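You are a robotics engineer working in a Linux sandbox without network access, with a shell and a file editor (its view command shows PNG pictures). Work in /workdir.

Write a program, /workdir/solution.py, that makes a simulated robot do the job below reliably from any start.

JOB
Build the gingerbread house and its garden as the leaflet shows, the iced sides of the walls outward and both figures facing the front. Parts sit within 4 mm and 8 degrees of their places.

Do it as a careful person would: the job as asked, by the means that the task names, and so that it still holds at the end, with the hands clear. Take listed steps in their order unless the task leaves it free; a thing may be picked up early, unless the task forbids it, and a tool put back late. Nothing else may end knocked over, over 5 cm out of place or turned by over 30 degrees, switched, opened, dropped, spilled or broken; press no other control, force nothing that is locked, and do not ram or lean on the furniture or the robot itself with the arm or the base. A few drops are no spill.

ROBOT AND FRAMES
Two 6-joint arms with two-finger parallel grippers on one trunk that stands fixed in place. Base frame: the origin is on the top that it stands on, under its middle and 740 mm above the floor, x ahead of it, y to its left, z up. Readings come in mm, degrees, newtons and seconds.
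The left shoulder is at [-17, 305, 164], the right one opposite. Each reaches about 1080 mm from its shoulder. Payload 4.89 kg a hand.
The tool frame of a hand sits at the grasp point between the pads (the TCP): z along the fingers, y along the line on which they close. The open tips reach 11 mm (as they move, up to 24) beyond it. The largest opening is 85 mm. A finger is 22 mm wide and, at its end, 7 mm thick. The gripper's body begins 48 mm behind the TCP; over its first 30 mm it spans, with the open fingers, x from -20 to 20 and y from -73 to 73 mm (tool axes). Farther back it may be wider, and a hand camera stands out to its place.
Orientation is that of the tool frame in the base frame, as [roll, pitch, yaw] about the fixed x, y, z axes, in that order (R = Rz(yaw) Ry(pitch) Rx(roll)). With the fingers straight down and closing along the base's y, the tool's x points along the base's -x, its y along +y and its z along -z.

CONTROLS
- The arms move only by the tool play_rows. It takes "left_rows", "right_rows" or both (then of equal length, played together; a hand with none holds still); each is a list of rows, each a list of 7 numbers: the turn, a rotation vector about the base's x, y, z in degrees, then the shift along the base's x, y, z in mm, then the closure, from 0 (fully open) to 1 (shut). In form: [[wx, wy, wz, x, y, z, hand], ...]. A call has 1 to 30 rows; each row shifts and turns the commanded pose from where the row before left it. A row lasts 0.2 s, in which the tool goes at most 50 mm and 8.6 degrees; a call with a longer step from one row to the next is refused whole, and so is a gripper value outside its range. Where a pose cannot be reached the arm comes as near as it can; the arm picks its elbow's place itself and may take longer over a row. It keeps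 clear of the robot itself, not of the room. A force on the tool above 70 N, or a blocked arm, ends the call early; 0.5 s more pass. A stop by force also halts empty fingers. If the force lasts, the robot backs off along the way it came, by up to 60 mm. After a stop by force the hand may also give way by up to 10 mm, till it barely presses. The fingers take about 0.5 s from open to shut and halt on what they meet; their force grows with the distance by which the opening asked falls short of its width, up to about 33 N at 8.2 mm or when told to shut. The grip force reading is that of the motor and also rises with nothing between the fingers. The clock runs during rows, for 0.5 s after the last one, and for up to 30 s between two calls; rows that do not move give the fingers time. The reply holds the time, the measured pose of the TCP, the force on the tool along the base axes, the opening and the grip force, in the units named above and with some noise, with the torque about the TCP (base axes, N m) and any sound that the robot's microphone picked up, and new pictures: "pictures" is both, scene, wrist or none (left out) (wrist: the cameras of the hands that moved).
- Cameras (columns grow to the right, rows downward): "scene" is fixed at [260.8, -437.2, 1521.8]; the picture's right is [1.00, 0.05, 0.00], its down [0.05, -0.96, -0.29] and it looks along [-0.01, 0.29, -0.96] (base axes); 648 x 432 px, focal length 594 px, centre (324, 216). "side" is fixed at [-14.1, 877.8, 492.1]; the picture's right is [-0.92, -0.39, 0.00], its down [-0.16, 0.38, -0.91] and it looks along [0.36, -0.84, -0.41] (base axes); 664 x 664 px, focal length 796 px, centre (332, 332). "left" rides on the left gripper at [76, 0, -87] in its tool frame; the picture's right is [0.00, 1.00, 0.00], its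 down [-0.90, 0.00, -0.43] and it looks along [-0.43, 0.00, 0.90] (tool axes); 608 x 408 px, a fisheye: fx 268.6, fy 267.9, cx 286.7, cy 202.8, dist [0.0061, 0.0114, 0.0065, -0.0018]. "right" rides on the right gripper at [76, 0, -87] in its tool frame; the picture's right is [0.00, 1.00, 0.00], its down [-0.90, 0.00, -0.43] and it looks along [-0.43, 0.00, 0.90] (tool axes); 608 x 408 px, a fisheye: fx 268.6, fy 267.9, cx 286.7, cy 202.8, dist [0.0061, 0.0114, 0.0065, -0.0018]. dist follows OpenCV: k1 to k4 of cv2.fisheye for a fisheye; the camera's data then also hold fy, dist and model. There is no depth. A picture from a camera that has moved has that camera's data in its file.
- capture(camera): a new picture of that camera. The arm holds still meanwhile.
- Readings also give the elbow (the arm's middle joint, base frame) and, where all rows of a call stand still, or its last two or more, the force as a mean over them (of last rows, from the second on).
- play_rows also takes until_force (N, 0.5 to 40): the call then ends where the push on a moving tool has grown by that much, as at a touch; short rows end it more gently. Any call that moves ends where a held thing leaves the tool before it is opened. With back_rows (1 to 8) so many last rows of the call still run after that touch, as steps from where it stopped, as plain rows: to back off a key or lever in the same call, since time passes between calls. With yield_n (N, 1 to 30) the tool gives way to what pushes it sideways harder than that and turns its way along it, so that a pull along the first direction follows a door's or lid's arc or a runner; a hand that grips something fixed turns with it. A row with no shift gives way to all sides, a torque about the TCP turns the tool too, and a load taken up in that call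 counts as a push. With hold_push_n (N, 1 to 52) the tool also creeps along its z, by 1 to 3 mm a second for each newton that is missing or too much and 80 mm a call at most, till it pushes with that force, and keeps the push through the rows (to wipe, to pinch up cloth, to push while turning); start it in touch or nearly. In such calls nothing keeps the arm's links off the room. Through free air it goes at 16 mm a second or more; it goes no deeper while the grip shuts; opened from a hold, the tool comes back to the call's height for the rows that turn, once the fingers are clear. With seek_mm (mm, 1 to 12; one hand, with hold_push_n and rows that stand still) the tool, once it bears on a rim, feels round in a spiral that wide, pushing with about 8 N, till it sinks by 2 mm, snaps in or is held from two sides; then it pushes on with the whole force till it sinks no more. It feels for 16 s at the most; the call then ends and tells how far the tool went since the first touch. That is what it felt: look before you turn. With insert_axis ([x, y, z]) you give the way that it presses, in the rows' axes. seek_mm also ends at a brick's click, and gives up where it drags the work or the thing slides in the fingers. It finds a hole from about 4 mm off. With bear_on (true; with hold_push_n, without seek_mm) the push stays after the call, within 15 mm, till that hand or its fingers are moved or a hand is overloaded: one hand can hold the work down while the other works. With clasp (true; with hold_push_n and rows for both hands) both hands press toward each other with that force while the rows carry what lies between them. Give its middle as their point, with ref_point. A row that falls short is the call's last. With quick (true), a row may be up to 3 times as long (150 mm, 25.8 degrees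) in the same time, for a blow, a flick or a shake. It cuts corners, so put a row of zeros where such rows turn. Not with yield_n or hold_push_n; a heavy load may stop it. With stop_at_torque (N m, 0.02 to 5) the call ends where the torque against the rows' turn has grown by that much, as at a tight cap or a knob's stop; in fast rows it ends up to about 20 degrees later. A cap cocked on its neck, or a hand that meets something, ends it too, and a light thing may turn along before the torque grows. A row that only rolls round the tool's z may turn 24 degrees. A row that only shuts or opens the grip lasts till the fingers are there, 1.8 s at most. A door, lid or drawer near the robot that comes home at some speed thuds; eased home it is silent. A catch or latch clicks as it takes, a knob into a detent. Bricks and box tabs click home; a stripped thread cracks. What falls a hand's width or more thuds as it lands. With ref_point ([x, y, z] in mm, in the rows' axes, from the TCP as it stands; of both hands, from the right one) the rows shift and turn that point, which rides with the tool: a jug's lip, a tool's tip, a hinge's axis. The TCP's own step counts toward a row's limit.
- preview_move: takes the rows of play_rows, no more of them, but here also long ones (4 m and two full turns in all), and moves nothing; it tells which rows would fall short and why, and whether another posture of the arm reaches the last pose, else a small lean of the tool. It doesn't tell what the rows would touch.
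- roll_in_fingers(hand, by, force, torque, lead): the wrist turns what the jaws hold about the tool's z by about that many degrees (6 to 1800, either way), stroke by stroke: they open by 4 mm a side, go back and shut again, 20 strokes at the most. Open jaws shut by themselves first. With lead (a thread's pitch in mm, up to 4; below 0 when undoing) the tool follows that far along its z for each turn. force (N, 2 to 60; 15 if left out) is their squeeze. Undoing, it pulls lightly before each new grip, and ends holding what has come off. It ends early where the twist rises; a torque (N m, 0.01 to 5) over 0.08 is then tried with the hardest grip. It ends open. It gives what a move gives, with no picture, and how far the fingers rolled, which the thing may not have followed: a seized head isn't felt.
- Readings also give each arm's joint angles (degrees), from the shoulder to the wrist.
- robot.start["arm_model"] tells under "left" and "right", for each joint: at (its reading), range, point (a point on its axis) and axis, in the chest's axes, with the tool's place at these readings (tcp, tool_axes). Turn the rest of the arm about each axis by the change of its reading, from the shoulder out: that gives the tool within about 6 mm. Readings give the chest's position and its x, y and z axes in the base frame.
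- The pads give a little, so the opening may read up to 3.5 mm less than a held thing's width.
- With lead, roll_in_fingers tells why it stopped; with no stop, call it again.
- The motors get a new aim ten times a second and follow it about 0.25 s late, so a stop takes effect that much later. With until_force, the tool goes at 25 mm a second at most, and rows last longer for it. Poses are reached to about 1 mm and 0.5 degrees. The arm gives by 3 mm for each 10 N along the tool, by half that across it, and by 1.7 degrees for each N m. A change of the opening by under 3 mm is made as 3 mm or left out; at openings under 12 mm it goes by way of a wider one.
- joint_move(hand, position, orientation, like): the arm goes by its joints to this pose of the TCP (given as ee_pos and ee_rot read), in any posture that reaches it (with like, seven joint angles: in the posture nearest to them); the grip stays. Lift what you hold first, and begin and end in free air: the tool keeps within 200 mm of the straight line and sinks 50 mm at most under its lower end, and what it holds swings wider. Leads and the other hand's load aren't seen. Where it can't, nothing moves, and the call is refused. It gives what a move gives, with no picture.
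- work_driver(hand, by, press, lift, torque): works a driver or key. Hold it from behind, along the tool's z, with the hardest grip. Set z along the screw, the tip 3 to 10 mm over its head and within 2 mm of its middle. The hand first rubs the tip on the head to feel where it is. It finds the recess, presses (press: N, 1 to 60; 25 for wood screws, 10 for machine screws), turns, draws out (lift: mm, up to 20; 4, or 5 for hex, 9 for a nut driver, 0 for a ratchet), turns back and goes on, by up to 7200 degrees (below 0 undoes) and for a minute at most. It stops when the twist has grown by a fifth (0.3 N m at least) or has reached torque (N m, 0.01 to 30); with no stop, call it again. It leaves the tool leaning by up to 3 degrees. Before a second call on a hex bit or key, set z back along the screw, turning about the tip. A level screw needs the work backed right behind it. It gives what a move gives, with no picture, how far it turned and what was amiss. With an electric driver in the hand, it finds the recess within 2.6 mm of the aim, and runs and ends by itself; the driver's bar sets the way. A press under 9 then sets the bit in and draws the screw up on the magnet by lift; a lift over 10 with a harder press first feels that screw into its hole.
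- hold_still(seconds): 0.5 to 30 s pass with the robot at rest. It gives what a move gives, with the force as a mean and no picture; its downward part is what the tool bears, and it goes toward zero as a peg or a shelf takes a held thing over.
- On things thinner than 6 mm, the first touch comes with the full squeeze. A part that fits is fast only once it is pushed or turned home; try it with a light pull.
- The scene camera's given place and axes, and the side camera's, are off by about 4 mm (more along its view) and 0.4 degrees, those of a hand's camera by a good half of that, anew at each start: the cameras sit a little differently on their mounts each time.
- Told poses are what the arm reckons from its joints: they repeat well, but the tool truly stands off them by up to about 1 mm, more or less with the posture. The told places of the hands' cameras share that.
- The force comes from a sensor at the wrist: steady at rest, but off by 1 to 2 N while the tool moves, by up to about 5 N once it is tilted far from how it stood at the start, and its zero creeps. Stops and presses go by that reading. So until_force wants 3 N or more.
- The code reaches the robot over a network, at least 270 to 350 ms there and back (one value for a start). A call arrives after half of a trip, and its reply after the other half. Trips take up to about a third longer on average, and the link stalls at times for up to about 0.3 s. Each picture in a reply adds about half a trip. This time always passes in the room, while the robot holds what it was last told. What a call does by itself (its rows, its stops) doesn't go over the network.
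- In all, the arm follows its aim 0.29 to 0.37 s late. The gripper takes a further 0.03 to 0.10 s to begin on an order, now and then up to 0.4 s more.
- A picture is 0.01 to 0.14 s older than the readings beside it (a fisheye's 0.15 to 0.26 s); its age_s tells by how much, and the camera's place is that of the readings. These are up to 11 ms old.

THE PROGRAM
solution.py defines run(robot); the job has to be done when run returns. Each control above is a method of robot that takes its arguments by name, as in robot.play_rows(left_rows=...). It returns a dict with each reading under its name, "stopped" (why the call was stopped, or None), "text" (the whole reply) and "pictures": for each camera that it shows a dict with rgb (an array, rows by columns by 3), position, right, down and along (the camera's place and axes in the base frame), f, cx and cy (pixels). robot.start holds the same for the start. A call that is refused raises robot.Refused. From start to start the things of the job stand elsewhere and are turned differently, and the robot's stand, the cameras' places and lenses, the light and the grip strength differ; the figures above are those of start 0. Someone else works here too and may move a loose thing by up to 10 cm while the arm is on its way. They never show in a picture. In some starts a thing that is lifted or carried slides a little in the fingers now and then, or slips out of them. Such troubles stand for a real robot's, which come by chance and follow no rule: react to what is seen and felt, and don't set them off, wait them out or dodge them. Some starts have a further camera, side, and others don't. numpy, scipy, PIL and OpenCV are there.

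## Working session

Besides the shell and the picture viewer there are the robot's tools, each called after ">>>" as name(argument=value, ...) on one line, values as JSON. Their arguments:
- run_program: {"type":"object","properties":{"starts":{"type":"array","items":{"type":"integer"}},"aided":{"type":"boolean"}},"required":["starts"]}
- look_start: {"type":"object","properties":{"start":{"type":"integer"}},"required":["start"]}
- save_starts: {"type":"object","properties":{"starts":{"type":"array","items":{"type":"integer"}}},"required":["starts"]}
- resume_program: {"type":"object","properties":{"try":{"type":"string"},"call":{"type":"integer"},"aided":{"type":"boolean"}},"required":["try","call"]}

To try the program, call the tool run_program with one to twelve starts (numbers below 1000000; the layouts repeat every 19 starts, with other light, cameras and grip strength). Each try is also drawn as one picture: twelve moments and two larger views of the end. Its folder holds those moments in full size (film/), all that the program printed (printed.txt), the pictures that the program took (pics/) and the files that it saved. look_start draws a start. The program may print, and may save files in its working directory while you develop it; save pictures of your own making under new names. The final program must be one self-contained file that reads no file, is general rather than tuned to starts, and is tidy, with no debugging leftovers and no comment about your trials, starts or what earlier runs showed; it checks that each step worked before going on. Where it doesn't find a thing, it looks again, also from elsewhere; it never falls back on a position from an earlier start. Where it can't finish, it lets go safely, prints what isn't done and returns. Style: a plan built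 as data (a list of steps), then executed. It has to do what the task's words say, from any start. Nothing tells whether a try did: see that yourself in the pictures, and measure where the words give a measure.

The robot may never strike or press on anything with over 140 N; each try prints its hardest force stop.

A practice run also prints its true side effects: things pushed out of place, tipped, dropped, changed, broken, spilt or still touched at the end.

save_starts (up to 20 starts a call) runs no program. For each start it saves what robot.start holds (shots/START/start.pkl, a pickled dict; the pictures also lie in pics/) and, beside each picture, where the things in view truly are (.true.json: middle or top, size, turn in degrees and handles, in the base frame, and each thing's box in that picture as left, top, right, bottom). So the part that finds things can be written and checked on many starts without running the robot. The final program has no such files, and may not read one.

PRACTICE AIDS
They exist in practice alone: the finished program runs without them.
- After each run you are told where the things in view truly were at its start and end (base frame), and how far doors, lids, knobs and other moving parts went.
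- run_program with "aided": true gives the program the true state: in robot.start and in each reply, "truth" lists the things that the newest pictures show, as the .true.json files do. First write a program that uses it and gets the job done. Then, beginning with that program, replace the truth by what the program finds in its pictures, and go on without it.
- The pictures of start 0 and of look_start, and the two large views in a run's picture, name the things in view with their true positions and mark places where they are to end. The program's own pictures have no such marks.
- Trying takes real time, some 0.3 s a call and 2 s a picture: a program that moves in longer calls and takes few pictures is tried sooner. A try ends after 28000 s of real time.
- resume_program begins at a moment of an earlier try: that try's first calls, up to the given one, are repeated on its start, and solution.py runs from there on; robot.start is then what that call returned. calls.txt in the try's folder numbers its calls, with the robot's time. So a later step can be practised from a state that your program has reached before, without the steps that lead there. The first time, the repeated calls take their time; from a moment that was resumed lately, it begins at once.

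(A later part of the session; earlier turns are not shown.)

```bash
cd /workdir && cat src/20_kit.py src/25_plan.py
```

```text
# ----------------------------------------------------------------------------
# The kit. A flat part's frame lies at the middle of its foot, z up, its iced side toward -y
# ----------------------------------------------------------------------------

THICKNESS = 7.0
TRAY_TOP = 8.0
BOARD_TOP = 12.0
RAIL_TOP = 22.0
SOCKET_TOP = 26.0
BALL_RADIUS = 10.5
BALL_HEIGHT = 47.5
STICK_RADIUS = 5.0
GUMDROP_RADIUS = 8.3
ROOF_PITCH = 40.0
FRONT = (-4.1, -3.4)


def spins(count):
    return np.array([pose(yaw=yaw) for yaw in np.arange(count) * 360 / count])


def box(x0, x1, z0, z1):
    return [(x0, z0), (x1, z0), (x1, z1), (x0, z1)]


def both_sides(*outlines):
    return [*outlines, *map(mirrored, outlines)]


def inset(outline, by):
    points = np.array(outline, float)
    points = points[ConvexHull(points).vertices]
    normals = unit(np.roll(points, -1, 0) - points)[:, ::-1] * [1, -1]
    before = np.roll(normals, 1, 0)
    return points - by * (normals + before) / (1 + (normals * before).sum(1))[:, None]


def biscuit(outlines, coat=None, piping=()):
    """A flat part: its convex pieces, a coat of icing on both sides, and what is piped on its front."""
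    solids = [slab(outline, (-THICKNESS / 2, THICKNESS / 2), BISCUIT) for outline in outlines]
    if coat:
        solids += [slab(inset(outline, 0.9), (-3.7, 3.7), coat, hard=False) for outline in outlines]
    for level, (outline, colour) in enumerate(piping):
        solids.append(slab(outline, (FRONT[0] - 0.02 * level, FRONT[1]), colour, hard=False))
    return Shape(solids, spins(2 if coat else 1))


def gable_shape():
    door = [arc(0, 35.6, radius, 0, 180) + [(-radius, 14), (radius, 14)] for radius in (14.5, 11.6)]
    piping = [(door[0], ICING), (door[1], RED), (arc(0, 72, 10.5, 0, 330, 12), ICING)]
    piping += [(outline, ICING) for outline in both_sides(box(22.9, 41.6, 25.4, 45.2))]
    piping += [(outline, BISCUIT) for outline in both_sides(box(25.9, 38.6, 28.4, 42.2))]
    pieces = [symmetric([(50, 0), (50, 62), (0, 104)]),
              *both_sides([(49, 42), (59, 47.8), (62.3, 51.7), (49, 62.9)],
                          [(59, 47.8), (66.5, 55.7), (62.4, 59.1), (55.8, 51.3)])]
    return biscuit(pieces, piping=piping)


def wall_shape():
    piping = [(outline, ICING) for outline in both_sides(box(8.3, 31.7, 20.3, 45.7))]
    piping += [(outline, YELLOW) for outline in both_sides(box(11.3, 28.7, 23.3, 42.7))]
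    return biscuit([box(-44, 44, 0, 56)], piping=piping)


def forked_shape():
    return biscuit([symmetric([(28, 0), (28, 12), (14.6, 32.6)]),
                    *both_sides([(4.1, 29.6), (21.4, 29.6), (10.6, 50), (4.1, 50)],
                                [(4.1, 48), (15.4, 48), (8.8, 60), (6, 60), (4.1, 57)])], GREEN)


def pointed_shape():
    return biscuit([symmetric([(15.4, 48), (0, 76)]), box(-9, 9, 33.4, 51),
                    *both_sides([(6, 0), (28, 0), (28, 12), (14.6, 32.6), (4.1, 32.6), (4.1, 3)],
                                [(4.1, 29.6), (21.4, 29.6), (10.6, 50), (4.1, 50)])], GREEN)


def fence_shape():
    pickets = [[(x - 4.5, 0), (x + 4.5, 0), (x + 4.5, 31), (x, 36), (x - 4.5, 31)] for x in np.arange(-2, 3) * 15.75]
    return biscuit([box(-36, 36, 0, 11), box(-36, 36, 21, 26), *pickets], ICING)


def snowman_shape():
    rounds = [box(-16, 16, 0, 12), arc(0, 23, 16, 0, 340, 18), arc(0, 45, 11.3, 0, 330, 12)]
    hat = [box(-11.5, 11.5, 53.5, 57.5), box(-8, 8, 55, 66)]
    piping = [(inset(outline, 0.9), ICING) for outline in rounds] + [(inset(outline, 0.9), BLACK) for outline in hat]
    return biscuit(rounds + hat, piping=piping + [(box(-9.5, 9.5, 35, 39), RED)])


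def man_shape():
    return biscuit([box(-16, 16, 0, 12), symmetric([(15, 12), (9, 30), (9, 46)]), arc(0, 54, 10, 0, 330, 12),
                    symmetric([(20, 35), (21.5, 39), (20, 44), (5, 45)])])


def roof_shape():
    solids = [block((-62, 62), (-37.5, 37.5), (0, THICKNESS), BISCUIT),
              lathe([(GUMDROP_RADIUS, THICKNESS), (GUMDROP_RADIUS, 17.5), (6.8, 20.6), (4.4, 23)], RED)]
    strips = [box(-59.8, 59.8, s * 31.8, s * 35.3) for s in (-1, 1)]
    strips += [box(s * 56.3, s * 59.8, -33, 33) for s in (-1, 1)]
    for slope, offset in itertools.product((-1, 1), np.arange(-3, 4) * 25.0):
        ends = max(-57.5, offset - 33), min(57.5, offset + 33)
        strips.append([(x + d, slope * (x - d - offset)) for x in ends for d in (-1.2, 1.2)])
    solids += [layer(strip, (THICKNESS - 0.1, THICKNESS + 1), ICING, hard=False) for strip in strips]
    return Shape(solids, spins(2))


def stick_shape():
    return Shape([lathe([(STICK_RADIUS, -60), (STICK_RADIUS, 60)], ICING, pose(pitch=90))], spins(2))


def lollipop_shape(colour):
    """Its frame lies at the middle of the ball, with the stick along -z."""
    return Shape([lathe(arc(0, 0, BALL_RADIUS + 0.1, -80, 80, 9), colour),
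                  lathe([(2.3, -BALL_HEIGHT), (2.3, -9)], ICING, sides=12)], spins(72))


def rail(at, span, clear, foot, top, colour):
    """A rail along x, `clear` away from the axis on its +y side, with a lead-in at its top."""
    profile = [(0, foot), (0, top - 2), (2, top), (5.2, top), (7, foot)]
    return Solid(apply(at, [(x, clear + y, z) for y, z in profile for x in span]), colour)


def groove(at, span, clear, foot, top, colour):
    return [rail(at, span, clear, foot, top, colour),
            rail(at @ pose(yaw=180), [-x for x in span], clear, foot, top, colour)]


def board_shape():
    """Its frame lies under its middle, with x to the right and the front toward -y."""
    icing = BOARD_TOP, RAIL_TOP, ICING

    def stops(at, half):
        return groove(at @ pose(yaw=90), (-3.4, 3.4), half + 0.7, *icing)

    corners = [arc(x * 129, y * 94, 12, a, a + 90, 5) for x, y, a in ((1, 1, 0), (-1, 1, 90), (-1, -1, 180), (1, -1, 270))]
    solids = [block((-145, 145), (-110, 110), (0, 8.6), RED), layer(sum(corners, []), (8, BOARD_TOP + 0.3), SNOW)]
    for at in (pose(0, -12.5), pose(0, 84.5, yaw=180)):
        solids += [rail(at, (-34, 34), 3.8, *icing), rail(at @ pose(yaw=180), (-50, 50), 3.8, *icing), *stops(at, 50)]
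    for at, half in ((pose(-34, -58), 16), (pose(40, -58), 16), (pose(-96, -90), 36), (pose(96, -90), 36)):
        solids += groove(at, (-half, half), 3.8, *icing) + stops(at, half)
    for side in (-1, 1):
        tree = pose(side * 108, 52, yaw=90)
        solids += groove(pose(side * 46.5, 36, yaw=90), (-32, 32), 3.8, *icing) + stops(tree, 28)
        solids += groove(tree, (10.2, 26), 3.8, *icing) + groove(tree, (-26, -10.2), 3.8, *icing)
        solids.append(lathe([(10, BOARD_TOP), (7.1, SOCKET_TOP)], ICING, pose(side * 108, -34)))
    return Shape(solids)


# Middle and half length of the right tray's racks; the left tray is its mirror image.
RACKS = {"gable": (-42, 92, 40), "wall": (-64, 46, 35), "forked": (20, 46, 27.7), "pointed": (70, 92, 27.7),
         "figure": (82, 46, 17.5), "fence": (66, -58, 31.6)}


def tray_shape(side):
    solids = [block((-113.4 * side, 109.6 * side), (-107.5, 107.5), (0, TRAY_TOP), TEAL),
              lathe([(10, TRAY_TOP), (6.6, 21)], TEAL, pose(side * 73.4, -5.5))]
    for x, y, half in RACKS.values():
        solids += groove(pose(side * x, y), (-half, half), 3.9, TRAY_TOP, 18.2, TEAL)
    for x in (-77, 3) if side > 0 else ():
        solids += groove(pose(x, 2), (-4, 4), 5.5, TRAY_TOP, 14, TEAL)
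    return Shape(solids)


def leaflet_shape():
    """The leaflet on its stand. Its frame lies at the middle of its lower edge."""
    card = Solid([(x, y + back, z) for x in (-211.5, 211.5) for y, z in ((0, 0), (149, 263.5)) for back in (0, 3)], PAPER)
    ribs = [Solid([(x + d, y, z) for d in (-1, 1) for y, z in ((5, 0), (120, 205), (175, 0))], PAPER) for x in (-150, 150)]
    return Shape([card, block((-210.5, 210.5), (3, 192), (0, 2), PAPER), *ribs])


# ----------------------------------------------------------------------------
# The kinds of parts, and the plan that the leaflet shows
# ----------------------------------------------------------------------------


def finger_reach(opening):
    """How far the fingertips stand beyond the tool's origin."""
    return 24 - 13 * ((opening - 13) / 72) ** 2


@dataclass(frozen=True, eq=False)
class Grasp:
    """A tool pose in the part's frame, and how much it is disliked."""
    tool: np.ndarray
    cost: float = 0.0


def pinches(depth, spots, tilts, arounds=(0,), offsets=(0,), cost=0.0):
    """Grasps from the part's top. The pads meet it at one of the (x, z) spots, `depth` behind their tips."""
    return [Grasp(pose(x, 0, z, pitch=tilt, yaw=around) @ pose(yaw=flip) @ FINGERS_DOWN
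                  @ pose(offset, 0, depth - finger_reach(15)), cost + 0.3 * rank + abs(offset) / 10)
            for rank, (x, z) in enumerate(spots)
            for tilt, around, flip, offset in itertools.product(tilts, arounds, (0, 180), offsets)]


@dataclass(frozen=True, eq=False)
class Kind:
    name: str
    shape: Shape
    width: float  # between the pads
    squeeze: float  # by how much less the opening is asked: enough to hold it, too little to dent it
    grasps: list
    rests: list  # the poses in which it can rest on the table
    play: tuple  # how far it may be off where it rests
    slide: tuple  # how far it may be off in the fingers
    round: bool = False  # whether it is held by a ball

    def grasps_at(self, world):
        """The grasps for a part in this pose. A ball is taken from above, however its stick points."""
        if not self.round:
            return self.grasps
        level = inv(world) @ pose(*world[:3, 3])
        grasps = [Grasp(level @ grasp.tool, grasp.cost) for grasp in self.grasps]
        return [grasp for grasp in grasps if abs(grasp.tool[2, 1]) < 0.65]


def flat_kind(name, shape, *spots):
    rests = [pose(), pose(z=THICKNESS / 2, roll=90), pose(z=THICKNESS / 2, roll=-90)]
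    grasps = pinches(9, spots, np.arange(-60, 61, 12))
    return Kind(name, shape, THICKNESS, 0.6, grasps, rests, (3, 2, 1, 1.5, 1.5, 3), (6, 0.5, 4, 0.8, 5, 0.8))


def lollipop_kind(name, colour):
    grasps = pinches(6, [(0, 0)], np.arange(0, 61, 10), np.arange(0, 360, 15), (0, -4, 4))
    rests = [pose(z=BALL_RADIUS, roll=80), pose(z=BALL_HEIGHT)]
    return Kind(name, lollipop_shape(colour), 2 * BALL_RADIUS, 2.5, grasps, rests,
                (4, 4, 4, 7, 7, 0), (2, 2, 2, 8, 8, 0), round=True)


GABLE = flat_kind("gable", gable_shape(), (0, 87), (0, 93))
WALL = flat_kind("wall", wall_shape(), (0, 45), (0, 49))
FORKED = flat_kind("forked tree half", forked_shape(), (0, 47), (0, 51))
POINTED = flat_kind("pointed tree half", pointed_shape(), (0, 71), (0, 72))
MAN = flat_kind("gingerbread man", man_shape(), (0, 54), (0, 59), (-5, 59), (5, 59))
SNOWMAN = flat_kind("snowman", snowman_shape(), (0, 54), (0, 60), (-5, 60), (5, 60))
FENCE = flat_kind("fence", fence_shape(), (0, 26), (0, 30))
ROOF = Kind("roof panel", roof_shape(), 2 * GUMDROP_RADIUS, 2.7,
            pinches(5, [(0, 14.5)], [0], np.arange(0, 180, 15))
            + pinches(3, [(0, 16)], (12, 24), np.arange(0, 360, 15), cost=1.5)
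            + pinches(2, [(0, 16)], [36], np.arange(0, 360, 15), (-4, 4), cost=3),
            [pose()], (4, 4, 2, 1.5, 1.5, 4), (2, 2, 2, 4, 4, 5))
STICK = Kind("candy stick", stick_shape(), 2 * STICK_RADIUS, 2.0,
             pinches(3, [(0, 0), (15, 0), (-15, 0)], (0, -6, 6)),
             [pose(z=STICK_RADIUS)], (4, 4, 2, 0, 2, 4), (5, 0.7, 1.5, 0, 5, 1))
ORANGE_LOLLIPOP = lollipop_kind("orange lollipop", ORANGE)
PURPLE_LOLLIPOP = lollipop_kind("purple lollipop", PURPLE)


@dataclass(frozen=True, eq=False)
class Step:
    name: str
    kind: Kind
    place: np.ndarray  # the part's pose on the board
    way: tuple  # the poses that it passes on its way there; it is let go in the last


def slotted(name, kind, x, y, yaw=0, drop=RAIL_TOP - BOARD_TOP, height=0):
    """A step in which the part goes straight down, the last `drop` mm of it between other things."""
    place = pose(x, y, BOARD_TOP + height, yaw=yaw)
    return Step(name, kind, place, (raised(place, drop + 6), raised(place, -0.5)))


def walling(name, side):
    """A step in which a wall comes down askew between the gables, is turned square, and goes into its rails."""
    place = pose(46.5 * side, 36, BOARD_TOP, yaw=90 * side)
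    askew = place @ pose(y=18, yaw=25)
    return Step(name, WALL, place, (raised(askew, 103), raised(askew, 14), raised(place, 14), raised(place, -0.5)))


def roofing(name, yaw):
    """A step in which a panel is laid on the gables a little too far up, and then drawn down to their hooks."""
    notch = pose(0, 36, BOARD_TOP, yaw=yaw) @ pose(58.4, 0, 55, pitch=ROOF_PITCH)
    place = notch @ pose(-37.5, yaw=90)
    return Step(name, ROOF, place, tuple(place @ pose(0, y, z) for y, z in ((2.5, 13), (2.5, 2.5), (1, 0.5))))


RIDGE = pose(0, 36, 122, yaw=90)
PLAN = [
    slotted("back gable", GABLE, 0, 84.5, yaw=180),
    slotted("front gable", GABLE, 0, -12.5),
    walling("left wall", -1),
    walling("right wall", 1),
    roofing("left roof panel", 180),
    roofing("right roof panel", 0),
    Step("candy stick", STICK, RIDGE, (raised(RIDGE, 12), raised(RIDGE, 3.5))),
    slotted("left forked tree half", FORKED, -108, 52, yaw=-90),
    slotted("right forked tree half", FORKED, 108, 52, yaw=90),
    slotted("left pointed tree half", POINTED, -108, 52, drop=60),
    slotted("right pointed tree half", POINTED, 108, 52, drop=60),
    slotted("gingerbread man", MAN, -34, -58),
    slotted("snowman", SNOWMAN, 40, -58),
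    slotted("orange lollipop", ORANGE_LOLLIPOP, -108, -34, drop=SOCKET_TOP - BOARD_TOP, height=BALL_HEIGHT),
    slotted("purple lollipop", PURPLE_LOLLIPOP, 108, -34, drop=SOCKET_TOP - BOARD_TOP, height=BALL_HEIGHT),
    slotted("left fence", FENCE, -96, -90),
    slotted("right fence", FENCE, 96, -90),
]
```

```bash
cd /workdir && cat src/30_vision.py src/35_search.py
```

```text
# ----------------------------------------------------------------------------
# Vision: the shapes are drawn as a camera should see them and fitted to its edges
# ----------------------------------------------------------------------------


class Body:
    """A shape, or a mere frame, at a pose that is given in its parent or else in the base frame."""

    def __init__(self, name, shape=None, local=None, parent=None, kind=None):
        self.name, self.shape, self.local, self.parent, self.kind = name, shape, local, parent, kind

    @property
    def world(self):
        return self.parent.world @ self.local if self.parent else self.local

    def chain(self):
        return [self, *(self.parent.chain() if self.parent else ())]

    def put(self, world, parent=None):
        self.local, self.parent = inv(parent.world) @ world if parent else world, parent


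class View:
    """A picture from a hand's camera. `balls` stand for the robot, which hides a part of the scene."""

    def __init__(self, picture, hand, mount, balls):
        self.rgb = np.asarray(picture["rgb"], np.float32)
        self.focal = np.array([picture["f"], picture.get("fy", picture["f"])])
        self.centre = np.array([picture["cx"], picture["cy"]])
        self.fisheye = picture.get("model") == "fisheye"
        self.distortion = np.r_[np.asarray(picture.get("dist", np.zeros(4)))[::-1], 1.0]
        self.hand, self.mount = hand, mount
        self.robot_depth = self.depth_of(balls)

    @property
    def camera(self):
        return self.hand.local @ self.mount.local

    def depth_of(self, balls):
        image = np.full(self.rgb.shape[:2], 1e5, np.float32)
        eye, axis = self.camera[:3, 3], self.camera[:3, 2]
        turn = np.arange(12)[:, None] * np.pi / 6
        for ball in balls[np.argsort(-norm(balls[:, :3] - eye))]:
            distance, ray = norm(ball[:3] - eye), unit(ball[:3] - eye)
            if distance > 1.3 * ball[3] and ray @ axis > 0.2:
                side = unit(np.cross(ray, axis + 1e-3))
                rim = np.cos(turn) * side + np.sin(turn) * np.cross(ray, side)
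                outline = self.project(eye + 100 * (ray + rim * math.tan(math.asin(ball[3] / distance))))
                cv2.fillConvexPoly(image, np.round(outline).astype(np.int32), float(distance - ball[3]))
        return image

    def project(self, points):
        q = apply(inv(self.camera), points)
        if self.fisheye:
            radius = np.maximum(norm(q[..., :2]), 1e-9)
            angle = np.minimum(np.arctan2(radius, q[..., 2]), 1.5)
            scale = angle * np.polyval(self.distortion, angle ** 2) / radius
        else:
            scale = 1 / np.maximum(q[..., 2], 1.0)
        return self.centre + self.focal * q[..., :2] * scale[..., None]

    def rays(self, pixels):
        q = (np.asarray(pixels, float) - self.centre) / self.focal
        radius = np.maximum(norm(q), 1e-9)
        angle = np.arctan(radius)
        for _ in range(6 if self.fisheye else 0):
            angle = radius / np.polyval(self.distortion, angle ** 2)
        rays = np.concatenate([q * (np.sin(angle) / radius)[..., None], np.cos(angle)[..., None]], -1)
        return rays @ self.camera[:3, :3].T

    def shows(self, pixels, border=3):
        height, width = self.rgb.shape[:2]
        inside = np.all((pixels > border) & (pixels < np.array([width, height]) - 1 - border), axis=-1)
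        return inside & (norm((pixels - self.centre) / self.focal) < 1.1) if self.fisheye else inside

    def colours(self, pixels):
        """The picture at a two-dimensional array of pixel positions."""
        pixels = pixels.astype(np.float32)
        return cv2.remap(self.rgb, pixels[..., 0], pixels[..., 1], cv2.INTER_LINEAR, borderMode=cv2.BORDER_REPLICATE)

    def draw(self, bodies, pixels):
        """Expected colour and depth at these pixels, and whether the robot shows there."""
        rays, origin = self.rays(pixels).reshape(-1, 3), self.camera[:3, 3]
        depth = np.where(rays[:, 2] < -0.1, origin[2] / np.maximum(-rays[:, 2], 0.1), 1e4)
        colour = np.where(depth[:, None] < 1e4, WOOD, ROOM).astype(float)
        for body in bodies:
            T = body.world
            d, normal, c = body.shape.cast(apply(inv(T), origin), rays @ T[:3, :3])
            nearer = d < depth
            depth[nearer] = d[nearer]
            colour[nearer] = c[nearer] * np.clip(0.64 + 0.48 * normal[nearer] @ T[2, :3], 0.5, 1.0)[:, None]
        size = pixels.shape[:-1]
        return colour.reshape(*size, 3), depth.reshape(size), look_up(self.robot_depth, pixels) < depth.reshape(size)


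def look_up(image, pixels):
    column, row = np.moveaxis(np.round(pixels).astype(int), -1, 0)
    return image[np.clip(row, 0, image.shape[0] - 1), np.clip(column, 0, image.shape[1] - 1)]


OPPONENT = np.array([[0.13, 0.13, 0.13], [1.0, -1.0, 0.0], [0.0, 1.0, -1.0]]).T
HALF_PIXELS = np.arange(-5, 6) * 0.5
WINDOW = np.exp(-0.5 * (HALF_PIXELS / 1.5) ** 2)


class Edges:
    """Points on those edges of a body that should show in a view, each with its expected colour step."""

    def __init__(self, view, body, bodies, spacing=4.0):
        self.view, self.body = view, body
        shape, T = body.shape, body.world
        eye = apply(inv(T), view.camera[:3, 3])
        facing = np.einsum("esk,ek->es", shape.sides, eye - shape.ends[:, 0]) > 0
        sharp = np.einsum("ek,ek->e", shape.sides[:, 0], shape.sides[:, 1]) < 0.9
        chosen = np.flatnonzero((facing[:, 0] != facing[:, 1]) | (facing.all(1) & sharp))
        ends = view.project(apply(T, shape.ends[chosen]))
        counts = np.floor(np.minimum(norm(ends[:, 1] - ends[:, 0]), 600) / spacing + 0.6).astype(int)
        self.edge = np.repeat(chosen, counts)
        self.fraction = np.concatenate([[], *((np.arange(n) + 0.5) / max(n, 1) for n in counts)])
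        span = shape.ends[self.edge, 1] - shape.ends[self.edge, 0]
        self.points, self.tangents = shape.ends[self.edge, 0] + self.fraction[:, None] * span, unit(span)
        self.keep(view.shows(self.locate()[0]))

        _, depth, _ = view.draw(bodies, self.locate()[0])
        self.keep(depth > norm(self.points - eye) - 1.0)
        pixels, normals = self.locate()
        across = np.arange(-6, 7) * 0.5 + 0.25
        colour, _, hidden = view.draw(bodies, pixels[:, None] + across[:-1, None] * normals[:, None])
        steps = np.diff(colour @ OPPONENT, axis=1) / (colour.mean((1, 2))[:, None, None] + 25)
        own = norm(steps[:, 5])
        blur = np.exp(-0.5 * ((HALF_PIXELS[:, None] - HALF_PIXELS) / 0.7) ** 2)
        pattern = np.einsum("ij,njc->nic", blur / blur[5].sum(), steps) * WINDOW[:, None]
        strength = np.sqrt((pattern ** 2).sum((1, 2)))
        good = (own > 0.05) & (strength > 0.018) & ~hidden.any(1)
        self.keep(good)
        self.pattern, self.strength = (pattern / np.maximum(strength, 1e-9)[:, None, None])[good], strength[good]
        self.targets = self.normals = self.weights = None

    def keep(self, mask):
        self.points, self.tangents = self.points[mask], self.tangents[mask]
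        self.edge, self.fraction = self.edge[mask], self.fraction[mask]

    def locate(self):
        T = self.body.world
        pixels = self.view.project(apply(T, self.points))
        along = unit(self.view.project(apply(T, self.points + 0.2 * self.tangents)) - pixels)
        return pixels, along[:, ::-1] * [-1, 1]

    def match(self, reach):
        """Looks across each edge, up to reach pixels, for the expected colour step."""
        pixels, normals = self.locate()
        self.targets, self.normals, self.weights = pixels, normals, np.zeros(len(pixels))
        if not len(pixels):
            return
        half = int(round(2 * reach)) + 1
        across = np.arange(-half - 6, half + 6) * 0.5 + 0.25
        line = pixels[:, None] + across[:, None] * normals[:, None]
        along = normals[:, None, ::-1] * [1, -1]
        colour = sum(self.view.colours(line + k * along) for k in (-1, 0, 1)) / 3
        slide = np.lib.stride_tricks.sliding_window_view
        steps = slide(np.diff(colour @ OPPONENT, axis=1), 11, axis=1) * WINDOW
        steps = steps / (slide(colour.mean(2), 12, axis=1).mean(2) + 25)[..., None, None]
        response = np.einsum("nsck,nkc->ns", steps, self.pattern)
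        likeness = response / np.sqrt((steps ** 2).sum((2, 3)) + 1e-5)
        contrast = np.minimum(response / self.strength[:, None], 1.0)
        offsets = np.arange(-half, half + 1) * 0.5
        peak = np.zeros(response.shape, bool)
        peak[:, 1:-1] = (response[:, 1:-1] >= response[:, :-2]) & (response[:, 1:-1] > response[:, 2:])
        quality = np.where(peak & (contrast > 0.2) & (likeness > 0.5), np.sqrt(np.abs(contrast)) * likeness ** 2, 0)
        best = np.clip((quality * np.exp(-0.5 * (offsets / reach) ** 2)).argmax(1), 1, 2 * half - 1)
        rows = np.arange(len(best))
        before, at, after = (response[rows, best + k] for k in (-1, 0, 1))
        fine = np.clip(0.5 * (before - after) / np.minimum(before - 2 * at + after, -1e-9), -0.5, 0.5)
        self.targets = pixels + (offsets[best] + 0.5 * fine)[:, None] * normals
        self.weights = quality[rows, best] * np.minimum(self.strength / 0.05, 1.0)

    def misses(self):
        return ((self.locate()[0] - self.targets) * self.normals).sum(1)

    def slopes(self):
        """How the misses change with a twist of each frame that carries the body or the camera."""
        points = apply(self.body.world, self.points)
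        here = self.view.project(points)
        gradient = np.stack([((self.view.project(points + 0.1 * axis) - here) * self.normals).sum(1) / 0.1
                             for axis in np.eye(3)], axis=1)
        links = [(link, link.world, 1) for link in self.body.chain()]
        links += [(self.view.hand, self.view.hand.local, -1), (self.view.mount, self.view.camera, -1)]
        result = []
        for link, frame, sign in links:
            g = sign * gradient @ frame[:3, :3]
            result.append((link, np.c_[g, np.radians(np.cross(apply(inv(frame), points), g))]))
        return result

    def agreement(self):
        """The weight of the points that lie on a matching edge, and that of all."""
        worth = np.minimum(self.strength / 0.05, 1.0)
        return (worth * (self.weights > 0) * np.exp(-0.5 * (self.misses() / 0.9) ** 2)).sum(), worth.sum()


@dataclass(frozen=True)
class Match:
    """How many of a body's edge points were found in the pictures, and how many were expected."""
    found: float
    expected: float

    @property
    def share(self):
        return self.found / (self.expected + 3)

    @property
    def good(self):
        return self.share > 0.5

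    @property
    def missing(self):
        return self.expected > 15 and self.share < 0.4


def fit(views, bodies, shown, play, reaches=(7, 4, 2.5, 1.5), spacing=4.0):
    """Moves the frames in `play` till the edges of the `shown` bodies lie on those of the pictures.

    `play` gives for each frame how far it may be off in each of its own six directions. Returns a match
    for each shown body."""
    start = {link: link.local for link in play}
    column = {link: slice(6 * i, 6 * i + 6) for i, link in enumerate(play)}
    spread = np.maximum(np.concatenate([[], *play.values()]), 1e-4)
    groups = []
    for stage, reach in enumerate(reaches):
        if stage in (0, len(reaches) - 2):
            groups = [Edges(view, body, bodies, spacing) for view in views for body in shown]
        for edges in groups:
            edges.match(reach)
        slopes = [np.zeros((len(edges.points), len(spread))) for edges in groups]
        for edges, J in zip(groups, slopes):
            for link, slope in edges.slopes():
                if link in play:
                    J[:, column[link]] += slope
        for scale in (0.6 * reach, 0.35 * reach, 0.25 * reach) if play else ():
            away = np.concatenate([twist_of(inv(start[link]) @ link.local) for link in play])
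            normal, pull = np.diag(spread ** -2.0), -away / spread ** 2
            for edges, J in zip(groups, slopes):
                misses = edges.misses()
                weights = edges.weights / (1 + (misses / scale) ** 2) ** 2
                normal += J.T @ (J * weights[:, None])
                pull -= J.T @ (weights * misses)
            change = np.linalg.solve(normal, pull)
            for link in play:
                link.local = link.local @ twisted(change[column[link]])
    return {body: Match(*np.sum([edges.agreement() for edges in groups if edges.body is body], axis=0)) for body in shown}


# ----------------------------------------------------------------------------
# Search: a thing is sought where the pictures show its colours and the known things don't explain them
# ----------------------------------------------------------------------------

WORK_AREA = np.array([[40.0, -620.0], [680.0, 720.0]])


def tones(rgb):
    """Brightness and two measures of hue, scaled so that like colours lie within about 1 of each other."""
    return np.log(np.asarray(rgb, np.float32) + 30) @ np.float32([[0.9, 6, 3], [0.9, -6, 3], [0.9, 0, -6]])


def commonest(samples):
    samples = samples[::len(samples) // 300 + 1]
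    return samples[np.exp(-norm(samples[:, None] - samples) ** 2 * 3).sum(1).argmax()]


class Evidence:
    """How the colours of a picture differ from those of the known bodies, its colour cast aside."""

    def __init__(self, view, bodies):
        height, width = view.rgb.shape[:2]
        pixels = np.stack(np.meshgrid(np.arange(0.5, width, 2), np.arange(0.5, height, 2)), -1)
        drawn, depth, hidden = view.draw(bodies, pixels)
        ground = view.camera[:2, 3] + view.rays(pixels)[..., :2] * depth[..., None]
        usable = ~hidden & view.shows(pixels) & ((ground > WORK_AREA[0]) & (ground < WORK_AREA[1])).all(-1)
        expected, seen = tones(drawn), tones(view.colours(pixels))
        areas = [(drawn == colour).all(-1) & usable for colour in (WOOD, TEAL, SNOW)]
        casts = [(area, commonest((seen - expected)[area])) for area in areas if np.count_nonzero(area) > 200]
        lit = expected + (np.mean([cast for _, cast in casts], axis=0) if casts else 0)
        for area, cast in casts:
            lit[area] = expected[area] + cast
        self.expected, lit, depth = (cv2.resize(image, (width, height), interpolation=cv2.INTER_NEAREST)
                                     for image in (expected, lit, depth))
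        self.view, self.depth = view, np.minimum(depth + 8, view.robot_depth)
        seen = tones(cv2.GaussianBlur(view.rgb, (0, 0), 0.6))
        changes = np.array([seen - np.roll(lit, shift, (0, 1)) for shift in ((0, 0), (2, 0), (-2, 0), (0, 2), (0, -2))])
        self.change = unit(changes[0]) * norm(changes).min(0)[..., None]

    def at(self, points, colour):
        """How much the picture speaks for a new thing of this colour at the points, and whether it shows them."""
        pixels = self.view.project(points)
        shown = self.view.shows(pixels) & (norm(points - self.view.camera[:3, 3]) < look_up(self.depth, pixels))
        change, wanted = look_up(self.change, pixels), tones(colour) - look_up(self.expected, pixels)
        size = np.clip(2 * (norm(change) - 0.3) / (norm(wanted) + 0.2), 0, 1)
        cosine = np.maximum((unit(change) * unit(wanted)).sum(-1), 0)
        return (size * (1.25 * cosine ** 4 - 0.25) - 0.3) * shown, shown


def family_of(body, bodies):
    return [body, *(other for other in bodies if body in other.chain()[1:])]


def skin(family, count=130):
    """Points, colours and signs: on the upper side of these bodies, and round them, where the colour should end."""
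    random = np.random.default_rng(0)
    T, shape = family[0].world, family[0].shape

    def seen_through(targets, rays):
        origins = targets - 400 * rays
        casts = [body.shape.cast(apply(inv(body.world), origins), rays @ body.world[:3, :3]) for body in family]
        depths, _, colours = map(np.array, zip(*casts))
        first, index = depths.argmin(0), np.arange(len(rays))
        return depths[first, index] - 400, colours[first, index]

    inner = random.uniform(shape.low - 2, shape.high + 2, (2 * count, 3))
    rim = random.normal(random.choice(shape.balls[:, :3], 4 * count), 1 + shape.radius / 40)
    targets = apply(T, random.permutation(np.concatenate([inner, rim])))
    rays = unit(random.normal([0, 0, -1], [0.3, 0.3, 0], targets.shape))
    depths, colours = seen_through(targets, rays)
    hit = np.flatnonzero(depths < np.inf)[:count]
    points, colours = targets[hit] + depths[hit, None] * rays[hit], colours[hit]

    around = apply(T, random.choice(shape.balls[:, :3], 20 * count))
    around += (6 + shape.radius / 20) * unit(random.normal(0, [1, 1, 0], around.shape))
    for ray in unit([(0.3, 0, -1), (-0.3, 0, -1), (0, 0.3, -1), (0, -0.3, -1)]):
        around = around[np.isinf(seen_through(around, np.tile(ray, (len(around), 1)))[0])]
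    around = around[:2 * count // 3]
    colours = np.concatenate([colours, colours[norm(around[:, None] - points).argmin(1)]])
    return np.concatenate([points, around]), colours, np.repeat([1, -1], [len(points), len(around)])


def candidates(evidence, body, bodies, rests, yaws, area, count):
    """The likeliest poses of the body: one of its resting poses, turned, and shifted to a point of the area."""
    pitch = float(np.clip(body.shape.radius / 18, 2.5, 9))
    margin = int(2 * body.shape.radius / pitch) + 6
    xs, ys = (np.arange(-margin, int((high - low) / pitch) + 1 + margin) * pitch + low for low, high in area.T)
    grid = np.stack([*np.meshgrid(xs, ys, indexing="ij"), np.zeros((len(xs), len(ys)))], -1)

    @functools.cache
    def plan_view(level, colour):
        values, shown = np.sum([e.at(grid + level * pitch * UP, colour) for e in evidence], axis=0)
        return (values / (shown + 0.3)).astype(np.float32)

    found = []
    for rest in rests:
        body.put(rest)
        points, colours, signs = skin(family_of(body, bodies))
        for yaw in np.arange(*yaws, 6 if body.shape.radius > 60 else 12):
            cells = np.round(apply(pose(yaw=yaw), points) / pitch).astype(int)
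            score = sum(sign * plan_view(k, tuple(colour))[margin + i:i - margin, margin + j:j - margin]
                        for (i, j, k), colour, sign in zip(cells, colours, signs)) / len(cells)
            for _ in range(3):
                i, j = np.unravel_index(score.argmax(), score.shape)
                found.append((score[i, j], pose(xs[margin + i], ys[margin + j], yaw=yaw) @ rest))
                score[max(i - 8, 0):i + 9, max(j - 8, 0):j + 9] = -9
    best = []
    for score, T in sorted(found, key=lambda item: -item[0]):
        if len(best) < count and not any(body.shape.alike(T, other, 12, 25) for other in best):
            best.append(T)
    return best


def search(views, bodies, body, rests, play, yaws=(0, 360), area=WORK_AREA, count=6):
    """Puts the body where it fits the pictures best, if it fits well anywhere. Returns whether it does."""
    family = family_of(body, bodies)
    known = [other for other in bodies if other not in family]
    evidence = [Evidence(view, known) for view in views]
    before = body.local, body.parent

    def tried(T):
        body.put(T)
        match = fit(views, known + family, family, {body: play}, (9, 6, 4, 2.5, 1.5))[body]
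        points, colours, signs = skin(family)
        values, shown = np.sum([e.at(points[signs > 0], colours[signs > 0]) for e in evidence], axis=(0, 2))
        return match.share + 0.7 * values / (shown + 10), body.local

    results = sorted(map(tried, candidates(evidence, body, bodies, rests, yaws, area, count)), key=lambda r: -r[0])
    score, T = max([results[0], *(tried(T) for _, T in results[:2])], key=lambda result: result[0])
    body.local, body.parent = (T, None) if score > 0.6 else before
    return score > 0.6
```

```bash
cd /workdir && cat src/40_robot.py src/50_arm.py
```

```text
# ----------------------------------------------------------------------------
# The robot: kinematics, and rows of (x, y, z, radius) balls that stand for its parts
# ----------------------------------------------------------------------------

SHOULDER = np.array([60.0, 420.0, 164.0])
UPPER_ARM, FOREARM, WRIST_OFFSET, WRIST_LINK, HAND_LENGTH = 425.0, 392.0, 134.0, 100.0, 242.0
JOINT_LOW = np.array([-160.0, -85.0, 20.0, -55.0, 22.0, -168.0])
JOINT_HIGH = np.array([160.0, 100.0, 161.0, 262.0, 158.0, 168.0])
CAMERA_MOUNT = pose(76, 0, -87.4, -25.5, 0, 90)
PARKS = np.array([(-58.0, -26, 102, 76, 90, -58), (0, -40, 95, 55, 90, 0), (70, -25, 75, 50, 90, 0)])
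WIDE_OPEN, AJAR = 85.0, 23.0


def about(axis, degrees):
    """A stack of rotation matrices about one axis."""
    c, s = np.cos(np.radians(degrees)), np.sin(np.radians(degrees))
    R = np.tile(np.eye(3), (len(c), 1, 1))
    i, j = (axis + 1) % 3, (axis + 2) % 3
    R[:, i, i], R[:, i, j], R[:, j, i], R[:, j, j] = c, -s, s, c
    return R


def joints_at(side, tools):
    """Joint angles for a stack of tool poses; not a number where a pose is out of reach."""
    mirror = np.diag([1.0, side, 1.0, 1.0])
    tools = mirror @ np.reshape(tools, (-1, 4, 4)) @ mirror
    wrist = tools[:, :3, 3] - HAND_LENGTH * tools[:, :3, 2] - SHOULDER
    with np.errstate(invalid="ignore"):
        swing = np.degrees(np.arctan2(wrist[:, 1], wrist[:, 0]) + np.arcsin(WRIST_OFFSET / norm(wrist[:, :2])))
        swing = (swing + 180) % 360 - 180
        back = about(2, -swing)
        R, wrist = back @ tools[:, :3, :3], np.einsum("kij,kj->ki", back, wrist)
        lean, bend = np.degrees(np.arctan2(-R[:, 0, 2], -R[:, 2, 2])), np.degrees(np.arccos(-R[:, 1, 2]))
        wrist = wrist - WRIST_LINK * about(1, lean)[:, :, 0]
        elbow = np.arccos((wrist[:, 0] ** 2 + wrist[:, 2] ** 2 - UPPER_ARM ** 2 - FOREARM ** 2) / (2 * UPPER_ARM * FOREARM))
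        lift = np.arctan2(wrist[:, 0], wrist[:, 2]) - np.arctan2(FOREARM * np.sin(elbow), UPPER_ARM + FOREARM * np.cos(elbow))
        rest = about(0, 90 - bend) @ about(1, -lean) @ R @ FINGERS_DOWN[:3, :3]
        lift, elbow, roll = np.degrees([lift, elbow, np.arctan2(rest[:, 1, 0], rest[:, 0, 0])])
        joints = np.stack([-swing, lift, elbow, lift + elbow - lean, bend, roll], axis=1)
        joints[~((joints > JOINT_LOW) & (joints < JOINT_HIGH)).all(1)] = np.nan
    return joints


def skeleton(side, joints):
    """The corner points of the arm, from its foot to its hand, and the tool's pose, for a stack of joint angles."""
    swing, lift, elbow, wrist, bend, roll = np.reshape(joints, (-1, 6)).T
    plane = about(2, -swing)
    across = plane[:, :, 1]
    leaned = plane @ about(1, lift + elbow - wrist)
    R = leaned @ about(0, bend - 90) @ about(2, roll) @ FINGERS_DOWN[:3, :3]
    links = [0 * across + SHOULDER * [1, 1, 0], 0 * across + SHOULDER * UP, -138 * across,
             UPPER_ARM * (plane @ about(1, lift))[:, :, 2], 131 * across,
             FOREARM * (plane @ about(1, lift + elbow))[:, :, 2], (7 - WRIST_OFFSET) * across,
             WRIST_LINK * leaned[:, :, 0], 115 * R[:, :, 2]]
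    points = np.cumsum(np.stack(links, axis=1), axis=1)
    tools = np.tile(np.eye(4), (len(R), 1, 1))
    tools[:, :3, :3], tools[:, :3, 3] = R, points[:, -2] + HAND_LENGTH * R[:, :, 2]
    mirror = np.diag([1.0, side, 1.0, 1.0])
    return points * [1, side, 1], mirror @ tools @ mirror


def rod(a, b, radius, count):
    return np.c_[np.linspace(a, b, count), np.full(count, radius)]


def carried(poses, balls):
    """The balls, riding with each of a stack of poses."""
    centres = balls[:, :3] @ np.swapaxes(poses[:, :3, :3], 1, 2) + poses[:, None, :3, 3]
    return np.concatenate([centres, np.broadcast_to(balls[:, 3:], (*centres.shape[:2], 1))], axis=2)


LINK_RADII = np.array([72.0, 72.0, 56.0, 68.0, 50.0, 52.0, 52.0, 46.0])
LINK_COUNTS = np.array([4, 4, 12, 4, 12, 4, 4, 5])
LINK_OF_BALL = np.repeat(np.arange(8), LINK_COUNTS)
ALONG_LINK = np.concatenate([np.linspace(0, 1, count) for count in LINK_COUNTS])[:, None]
MAST = np.concatenate([rod((-70, 0, 60), (45, 0, 60), 45, 5), rod((-30, 0, 90), (-180, 0, 800), 26, 28),
                       rod((-130, -40, 850), (-130, 40, 850), 75, 3)])


def link_balls(points):
    centres = points[:, LINK_OF_BALL] * (1 - ALONG_LINK) + points[:, LINK_OF_BALL + 1] * ALONG_LINK
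    return np.concatenate([centres, np.broadcast_to(LINK_RADII[LINK_OF_BALL, None], (*centres.shape[:2], 1))], axis=2)


def closure_for(opening):
    return float(np.interp(opening, [0, 8.9, 25.1, 42.4, 85.2], [1, 0.9, 0.7, 0.5, 0]))


@functools.lru_cache(maxsize=32)
def hand_balls(opening):
    """The gripper and its camera in the tool frame."""
    half, tip = opening / 2, finger_reach(opening)
    finger = [rod((x, half + 3.5, tip - 3.5), (x, half + 3.5, tip - 34), 3.6, 7) for x in (-7.7, -2.6, 2.6, 7.7)]
    knee = np.interp(opening, [9, 25, 85], [56.5, 59.5, 66]), np.interp(opening, [9, 25, 85], [-65, -70, -88])
    for x in (-1, 1):
        finger += [rod((3.5 * x, half + 7, tip - 12), (4 * x, half + 7, tip - 38), 6.5, 6),
                   rod((6 * x, half + 15, tip - 48), (6 * x, half + 24, tip - 51), 6.8, 3),
                   rod((6 * x, half + 26, tip - 55), (9 * x, *knee), 7.5, 8),
                   rod((12 * x, half + 8, tip - 47), (12 * x, 14, -58), 8.0, 5)]
    finger = np.concatenate(finger)
    return np.concatenate([finger, finger * [1, -1, 1, 1], rod((0, -48, -74), (0, 48, -74), 15, 2),
                           rod((0, -22, -72), (0, 22, -72), 24, 4), rod((0, 0, -108), (0, 0, -130), 42, 2),
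                           rod((-38, 0, -94), (-38, 0, -112), 22, 2), rod((40, 0, -120), (68, 0, -112), 14, 3),
                           rod((78, -4, -99), (78, 4, -99), 22, 2)])


def hand_bulk(opening):
    """A coarse and generous cover of the same."""
    return np.concatenate([rod((0, -opening / 2, -4), (0, opening / 2, -4), 27, 3), rod((0, -40, -62), (0, 40, -62), 38, 3),
                           rod((-15, 0, -105), (62, 0, -105), 42, 3)])


def room_among(balls, bodies, enough=30.0):
    """For each of a stack of sets of balls, the room that it keeps from the table and the bodies."""
    room = np.minimum((balls[..., 2] - balls[..., 3]).min(1), enough)
    owner, balls = np.repeat(np.arange(len(balls)), balls.shape[1]), balls.reshape(-1, 4)

    def outside(points, box):
        return norm(np.maximum(np.maximum(box.low - points, points - box.high), 0))

    low = balls[:, 2] - balls[:, 3]
    for body in bodies:
        T = body.world
        index = np.flatnonzero(low < apply(T, body.shape.middle)[2] + body.shape.radius + enough)
        points = apply(inv(T), balls[index, :3])
        near = outside(points, body.shape) - balls[index, 3] < enough
        points, index = points[near], index[near]
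        for solid in body.shape.solids if len(index) else ():
            if solid.hard:
                distance = outside(points, solid)
                near = np.flatnonzero(distance - balls[index, 3] < room[owner[index]])
                beyond = (points[near] @ solid.planes[:, :3].T + solid.planes[:, 3]).max(1)
                np.minimum.at(room, owner[index[near]], np.maximum(distance[near], beyond) - balls[index[near], 3])
    return room


def room_between(these, those):
    """The same for two stacks of sets of balls."""
    offsets = these[:, :, None, :3] - those[:, None, :, :3]
    return (norm(offsets) - these[:, :, None, 3] - those[:, None, :, 3]).min((1, 2))


# ----------------------------------------------------------------------------
# An arm: its readings, its moves and its camera
# ----------------------------------------------------------------------------

TRAVEL_ROOM = 12.0
SELF_ROOM = 15.0
LOAD_ROOM = 6.0
JOINT_SPREAD = np.array([28.0, 20.0, 22.0, 28.0, 24.0, 40.0])


class Setback(Exception):
    """Something did not go as planned, so that the step has to be begun anew."""


def turns_between(tools):
    return Rotation.from_matrix(tools[1:, :3, :3] @ np.swapaxes(tools[:-1, :3, :3], 1, 2)).as_rotvec(degrees=True)


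def efforts(tools, step, turn):
    """How many rows each stretch between successive poses needs."""
    return np.maximum(norm(np.diff(tools[:, :3, 3], axis=0)) / step, norm(turns_between(tools)) / turn)


def straight(start, end, fractions):
    turn = Rotation.from_matrix(end[:3, :3] @ start[:3, :3].T).as_rotvec()
    tools = np.tile(start, (len(fractions), 1, 1))
    tools[:, :3, :3] = Rotation.from_rotvec(np.outer(fractions, turn)).as_matrix() @ start[:3, :3]
    tools[:, :3, 3] += np.outer(fractions, end[:3, 3] - start[:3, 3])
    return tools


def eased(effort):
    """The fractions of a move after each row, with a soft start and a soft end."""
    speeds = np.r_[0.25, 0.6, np.ones(max(math.ceil(effort - 1.7), 0)), 0.6, 0.25, 0.08, 0]
    return np.cumsum(speeds) / speeds.sum()


def facing(target, ray, distance, roll, above=12):
    """The tool pose whose camera sees the target along this ray, some degrees above the middle of its picture."""
    level = unit(np.cross(ray, [-0.01, 0.0, 1.0]))
    T = np.eye(4)
    T[:3] = np.c_[level, np.cross(ray, level), ray, target - distance * ray]
    return T @ pose(yaw=roll) @ pose(roll=-above) @ inv(CAMERA_MOUNT)


def explore(start, end, free, random):
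    """Grows a tree of free stretches from either end till the two meet. Returns the corners of a way, or None."""
    def nearest(tree, joints):
        return min(tree, key=lambda way: norm((way[-1] - joints) / JOINT_SPREAD))

    trees = [[start]], [[end]]
    for turn in range(400):
        aim = random.normal(start + random.uniform() * (end - start) - [0, 15, 5, 20, 0, 0], JOINT_SPREAD)
        way = nearest(trees[turn % 2], aim)
        stride = min(random.uniform(0.3, 1.5) / norm((aim - way[-1]) / JOINT_SPREAD), 1)
        corner = np.clip(way[-1] + stride * (aim - way[-1]), JOINT_LOW + 1, JOINT_HIGH - 1)
        if free(way[-1], corner):
            trees[turn % 2].append(way + [corner])
            other = nearest(trees[1 - turn % 2], corner)
            if free(corner, other[-1]):
                rest = (way + [corner] + other[::-1])[::-1 if turn % 2 else 1]
                corners = []
                while len(rest) > 1:
                    corners.append(rest[0])
                    rest = rest[next((k for k in range(len(rest) - 1, 1, -1) if free(rest[0], rest[k])), 1):]
                return corners + rest
    return None


class Arm:
    def __init__(self, robot, name, obstacles):
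        self.robot, self.name, self.obstacles = robot, name, obstacles
        self.side = 1 if name == "left" else -1
        self.fixtures = np.concatenate([MAST, rod(SHOULDER * [1, -self.side, 0], SHOULDER * [1, -self.side, 1], 85, 5)])
        self.mount = Body("mount", local=CAMERA_MOUNT)
        self.random = np.random.default_rng(0)
        self.other = self.load = None
        self.told, self.hand = np.eye(4), Body("hand", local=np.eye(4))
        self.read(robot.start)
        self.closure = closure_for(self.opening)

    @property
    def tool(self):
        """The tool's pose: the one that is told, with what the last pictures corrected."""
        return self.hand.local

    def assume(self, tool):
        """Gives the hand a new frame, so that earlier pictures keep theirs."""
        self.hand = Body("hand", local=tool)
        if self.load:
            self.load.parent = self.hand

    def read(self, reply):
        told = pose(*reply[f"{self.name}_ee_pos"], *reply[f"{self.name}_ee_rot"])
        self.assume(self.tool @ inv(self.told) @ told)
        self.told = told
        self.joints = np.delete(reply[f"{self.name}_joint angles"], 2)
        self.opening, self.force = reply[f"{self.name}_grip_width"], reply[f"{self.name}_grasp_force"]

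    def balls(self):
        links = link_balls(skeleton(self.side, self.joints)[0])
        return np.concatenate([links[0], carried(self.tool[None], hand_balls(self.opening))[0]])

    def bulk(self, joints, opening=None):
        """A cover of the arm, the hand and its load that no other part of the robot should enter."""
        points, tools = skeleton(self.side, joints)
        hand = hand_bulk(opening or self.opening)
        if self.load:
            outline = self.load.shape.balls[::len(self.load.shape.balls) // 16 + 1] + [0, 0, 0, 14]
            hand = np.concatenate([hand, carried(self.load.local[None], outline)[0]])
        return np.concatenate([link_balls(points)[:, LINK_OF_BALL > 0] + [0, 0, 0, SELF_ROOM], carried(tools, hand)], axis=1)

    def room_to_other(self, joints, other_joints):
        """For each of a stack of joint angles, the least room to the other arm in any of these postures."""
        return room_between(self.bulk(joints), self.other.bulk(other_joints).reshape(1, -1, 4))

    def room(self, joints, opening=None, ignore=(), alone=False):
        """The room that the arm keeps from everything, for a stack of joint angles.

        With `alone`, neither its load nor the other arm counts."""
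        joints = np.reshape(joints, (-1, 6))
        room, valid = np.full(len(joints), -np.inf), ~np.isnan(joints).any(1)
        if not valid.any():
            return room
        points, tools = skeleton(self.side, joints[valid])
        links, bulk, hand = link_balls(points), self.bulk(joints[valid], opening), hand_balls(opening or self.opening)
        others = self.fixtures
        if not alone:
            others = np.concatenate([others, self.other.bulk(self.other.joints)[0]])
            if self.load:
                hand = np.concatenate([hand, carried(self.load.local[None], self.load.shape.balls + [0, 0, 0, LOAD_ROOM])[0]])
        balls = np.concatenate([links[:, LINK_OF_BALL > 1], carried(tools, hand)], axis=1)
        bodies = [body for body in self.obstacles if body is not self.load and body not in ignore]
        hands = bulk[:, np.count_nonzero(LINK_OF_BALL):]
        wrist = np.concatenate([links[:, LINK_OF_BALL > 6], hands], axis=1)
        room[valid] = np.min([room_among(balls, bodies), room_between(bulk, others[None]),
                              room_between(wrist, links[:, LINK_OF_BALL < 3]) - SELF_ROOM,
                              room_between(hands, links[:, LINK_OF_BALL == 4]) - SELF_ROOM], axis=0)
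        return room

    def play(self, tools, **options):
        """Takes the tool through these poses, one a row. Returns why it was stopped, if it was."""
        tools = np.concatenate([self.tool[None], tools])
        rows = np.c_[turns_between(tools), np.diff(tools[:, :3, 3], axis=0), np.full(len(tools) - 1, self.closure)]
        for first in range(0, len(rows), 30):
            reply = self.robot.play_rows(**{f"{self.name}_rows": rows[first:first + 30].tolist()}, **options)
            self.read(reply)
            if self.load and self.force < 0.6:
                raise Setback(f"the {self.unload().name} has slipped out of the fingers")
            if reply["stopped"]:
                return reply["stopped"]
        return None

    def arrive(self, tools):
        stopped = self.play(tools)
        distance, angle = gap(self.tool, tools[-1])
        if stopped or distance > 4 or angle > 2:
            raise Setback(f"the {self.name} arm did not arrive ({stopped or 'it fell short'})")

    def move(self, goal, step=30.0):
        self.arrive(straight(self.tool, goal, eased(efforts(np.array([self.tool, goal]), step, 5.0)[0])))

    def feel(self, goals, force=4.0):
        """Goes slowly through the goals and stops at a touch. Returns whether there was one."""
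        corners = np.array([self.tool, *goals])
        counts = np.ceil(efforts(corners, 4.0, 2.5) + 1)
        tools = [straight(a, b, 1 - (1 - np.arange(1, count + 1) / count) ** 1.2) for a, b, count in zip(corners, goals, counts)]
        return self.play(np.concatenate(tools), until_force=force) is not None

    def grip(self, opening):
        self.closure = closure_for(opening)
        self.play(np.array([self.tool] * 3))

    def take(self, part):
        """Shuts the fingers on the part, a little farther each time till they hold it."""
        kind = part.kind
        for more in (0, 0, 0.05, 0.05, 0.8):
            self.grip(kind.width - kind.squeeze - more)
            if self.force > 3 and abs(self.opening - kind.width) < 3.5:
                part.put(part.world, self.hand)
                part.shape = kind.shape.squashed(part.local[1, :3], 0.03)
                self.load = part
                return
            self.grip(kind.width + 6)
        raise Setback(f"the fingers did not get hold of the {part.name}")

    def unload(self):
        part, self.load = self.load, None
        part.put(part.world)
        part.shape = part.kind.shape
        return part

    def stretch(self, a, b):
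        """Joint angles in small steps from a to b."""
        return np.linspace(a, b, int(efforts(skeleton(self.side, np.linspace(a, b, 9))[1], 9, 3).sum()) + 2)

    def route(self, end):
        """A free way to these joint angles, as a stack of joint angles, or None."""
        start_room, end_room = self.room([self.joints, end])
        if end_room < 0:
            return None

        def free(a, b):
            joints = self.stretch(a, b)
            needed = np.minimum(start_room + 0.3 * np.abs(joints - self.joints).max(1),
                                end_room + 0.3 * np.abs(joints - end).max(1)).clip(None, TRAVEL_ROOM + 2) - 2
            return all((self.room(joints[first::4]) > needed[first::4]).all() for first in (2, 0, 1, 3))

        goal = skeleton(self.side, end)[1][0]
        for up, down in ((0, 0), (50, 50), (110, 0), (0, 110), (110, 110), (200, 200)):
            middle = joints_at(self.side, [raised(self.told, up), raised(goal, down)])
            corners = [self.joints, *middle[~np.isnan(middle[:, 0])], end]
            if all(free(a, b) for a, b in zip(corners, corners[1:])):
                break
        else:
            corners = explore(self.joints, end, free, self.random)
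        return corners and np.concatenate([self.stretch(a, b) for a, b in zip(corners, corners[1:])])

    def follow(self, joints):
        """Goes along a way, the slower the less room it has."""
        room = np.convolve(np.pad(self.room(joints), 3, "edge"), np.ones(7) / 7, "valid")
        pace = np.interp(room[1:], [10, 28], [0.35, 1])
        effort = np.r_[0, np.cumsum(efforts(skeleton(self.side, joints)[1], 42, 7.5) / pace + 1e-6)]
        rows = np.stack([np.interp(eased(effort[-1]) * effort[-1], effort, q) for q in joints.T], axis=1)
        self.assume(self.told)
        self.arrive(skeleton(self.side, rows)[1])

    def parks_clear_of(self, other_joints):
        """The parking postures that leave the other arm room for these postures, the nearest first."""
        room = self.room_to_other(PARKS, other_joints)
        order = np.argsort(norm((PARKS - self.joints) / JOINT_SPREAD) - np.minimum(room, 40))
        return PARKS[order[room[order] > 0]]

    def park(self, other_joints=None):
        for park in self.parks_clear_of(self.other.joints if other_joints is None else other_joints):
            if (way := self.route(park)) is not None:
                return self.follow(way)
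        raise Setback(f"the {self.name} arm cannot make way")

    def claim(self, tools):
        """Sends the other arm off if it is in the way of these poses."""
        joints = joints_at(self.side, tools)
        joints = joints[~np.isnan(joints[:, 0])]
        if len(joints) and self.room_to_other(joints, self.other.joints).min() < TRAVEL_ROOM:
            self.other.park(joints)

    def travel(self, goal):
        """Goes to the goal through free air. The other arm makes way if it has to."""
        end = joints_at(self.side, goal)[0]
        self.claim(goal)
        way = self.route(end)
        for park in () if np.isnan(end[0]) else self.other.parks_clear_of(end):
            if way is None and (aside := self.other.route(park)) is not None:
                self.other.follow(aside)
                way = self.route(end)
        if way is None:
            raise Setback(f"there is no free way for the {self.name} arm")
        self.follow(way)

    def look(self):
        picture = self.robot.capture(camera=self.name)["pictures"][self.name]
        return View(picture, self.hand, self.mount, np.concatenate([self.balls(), self.other.balls(), MAST]))
```

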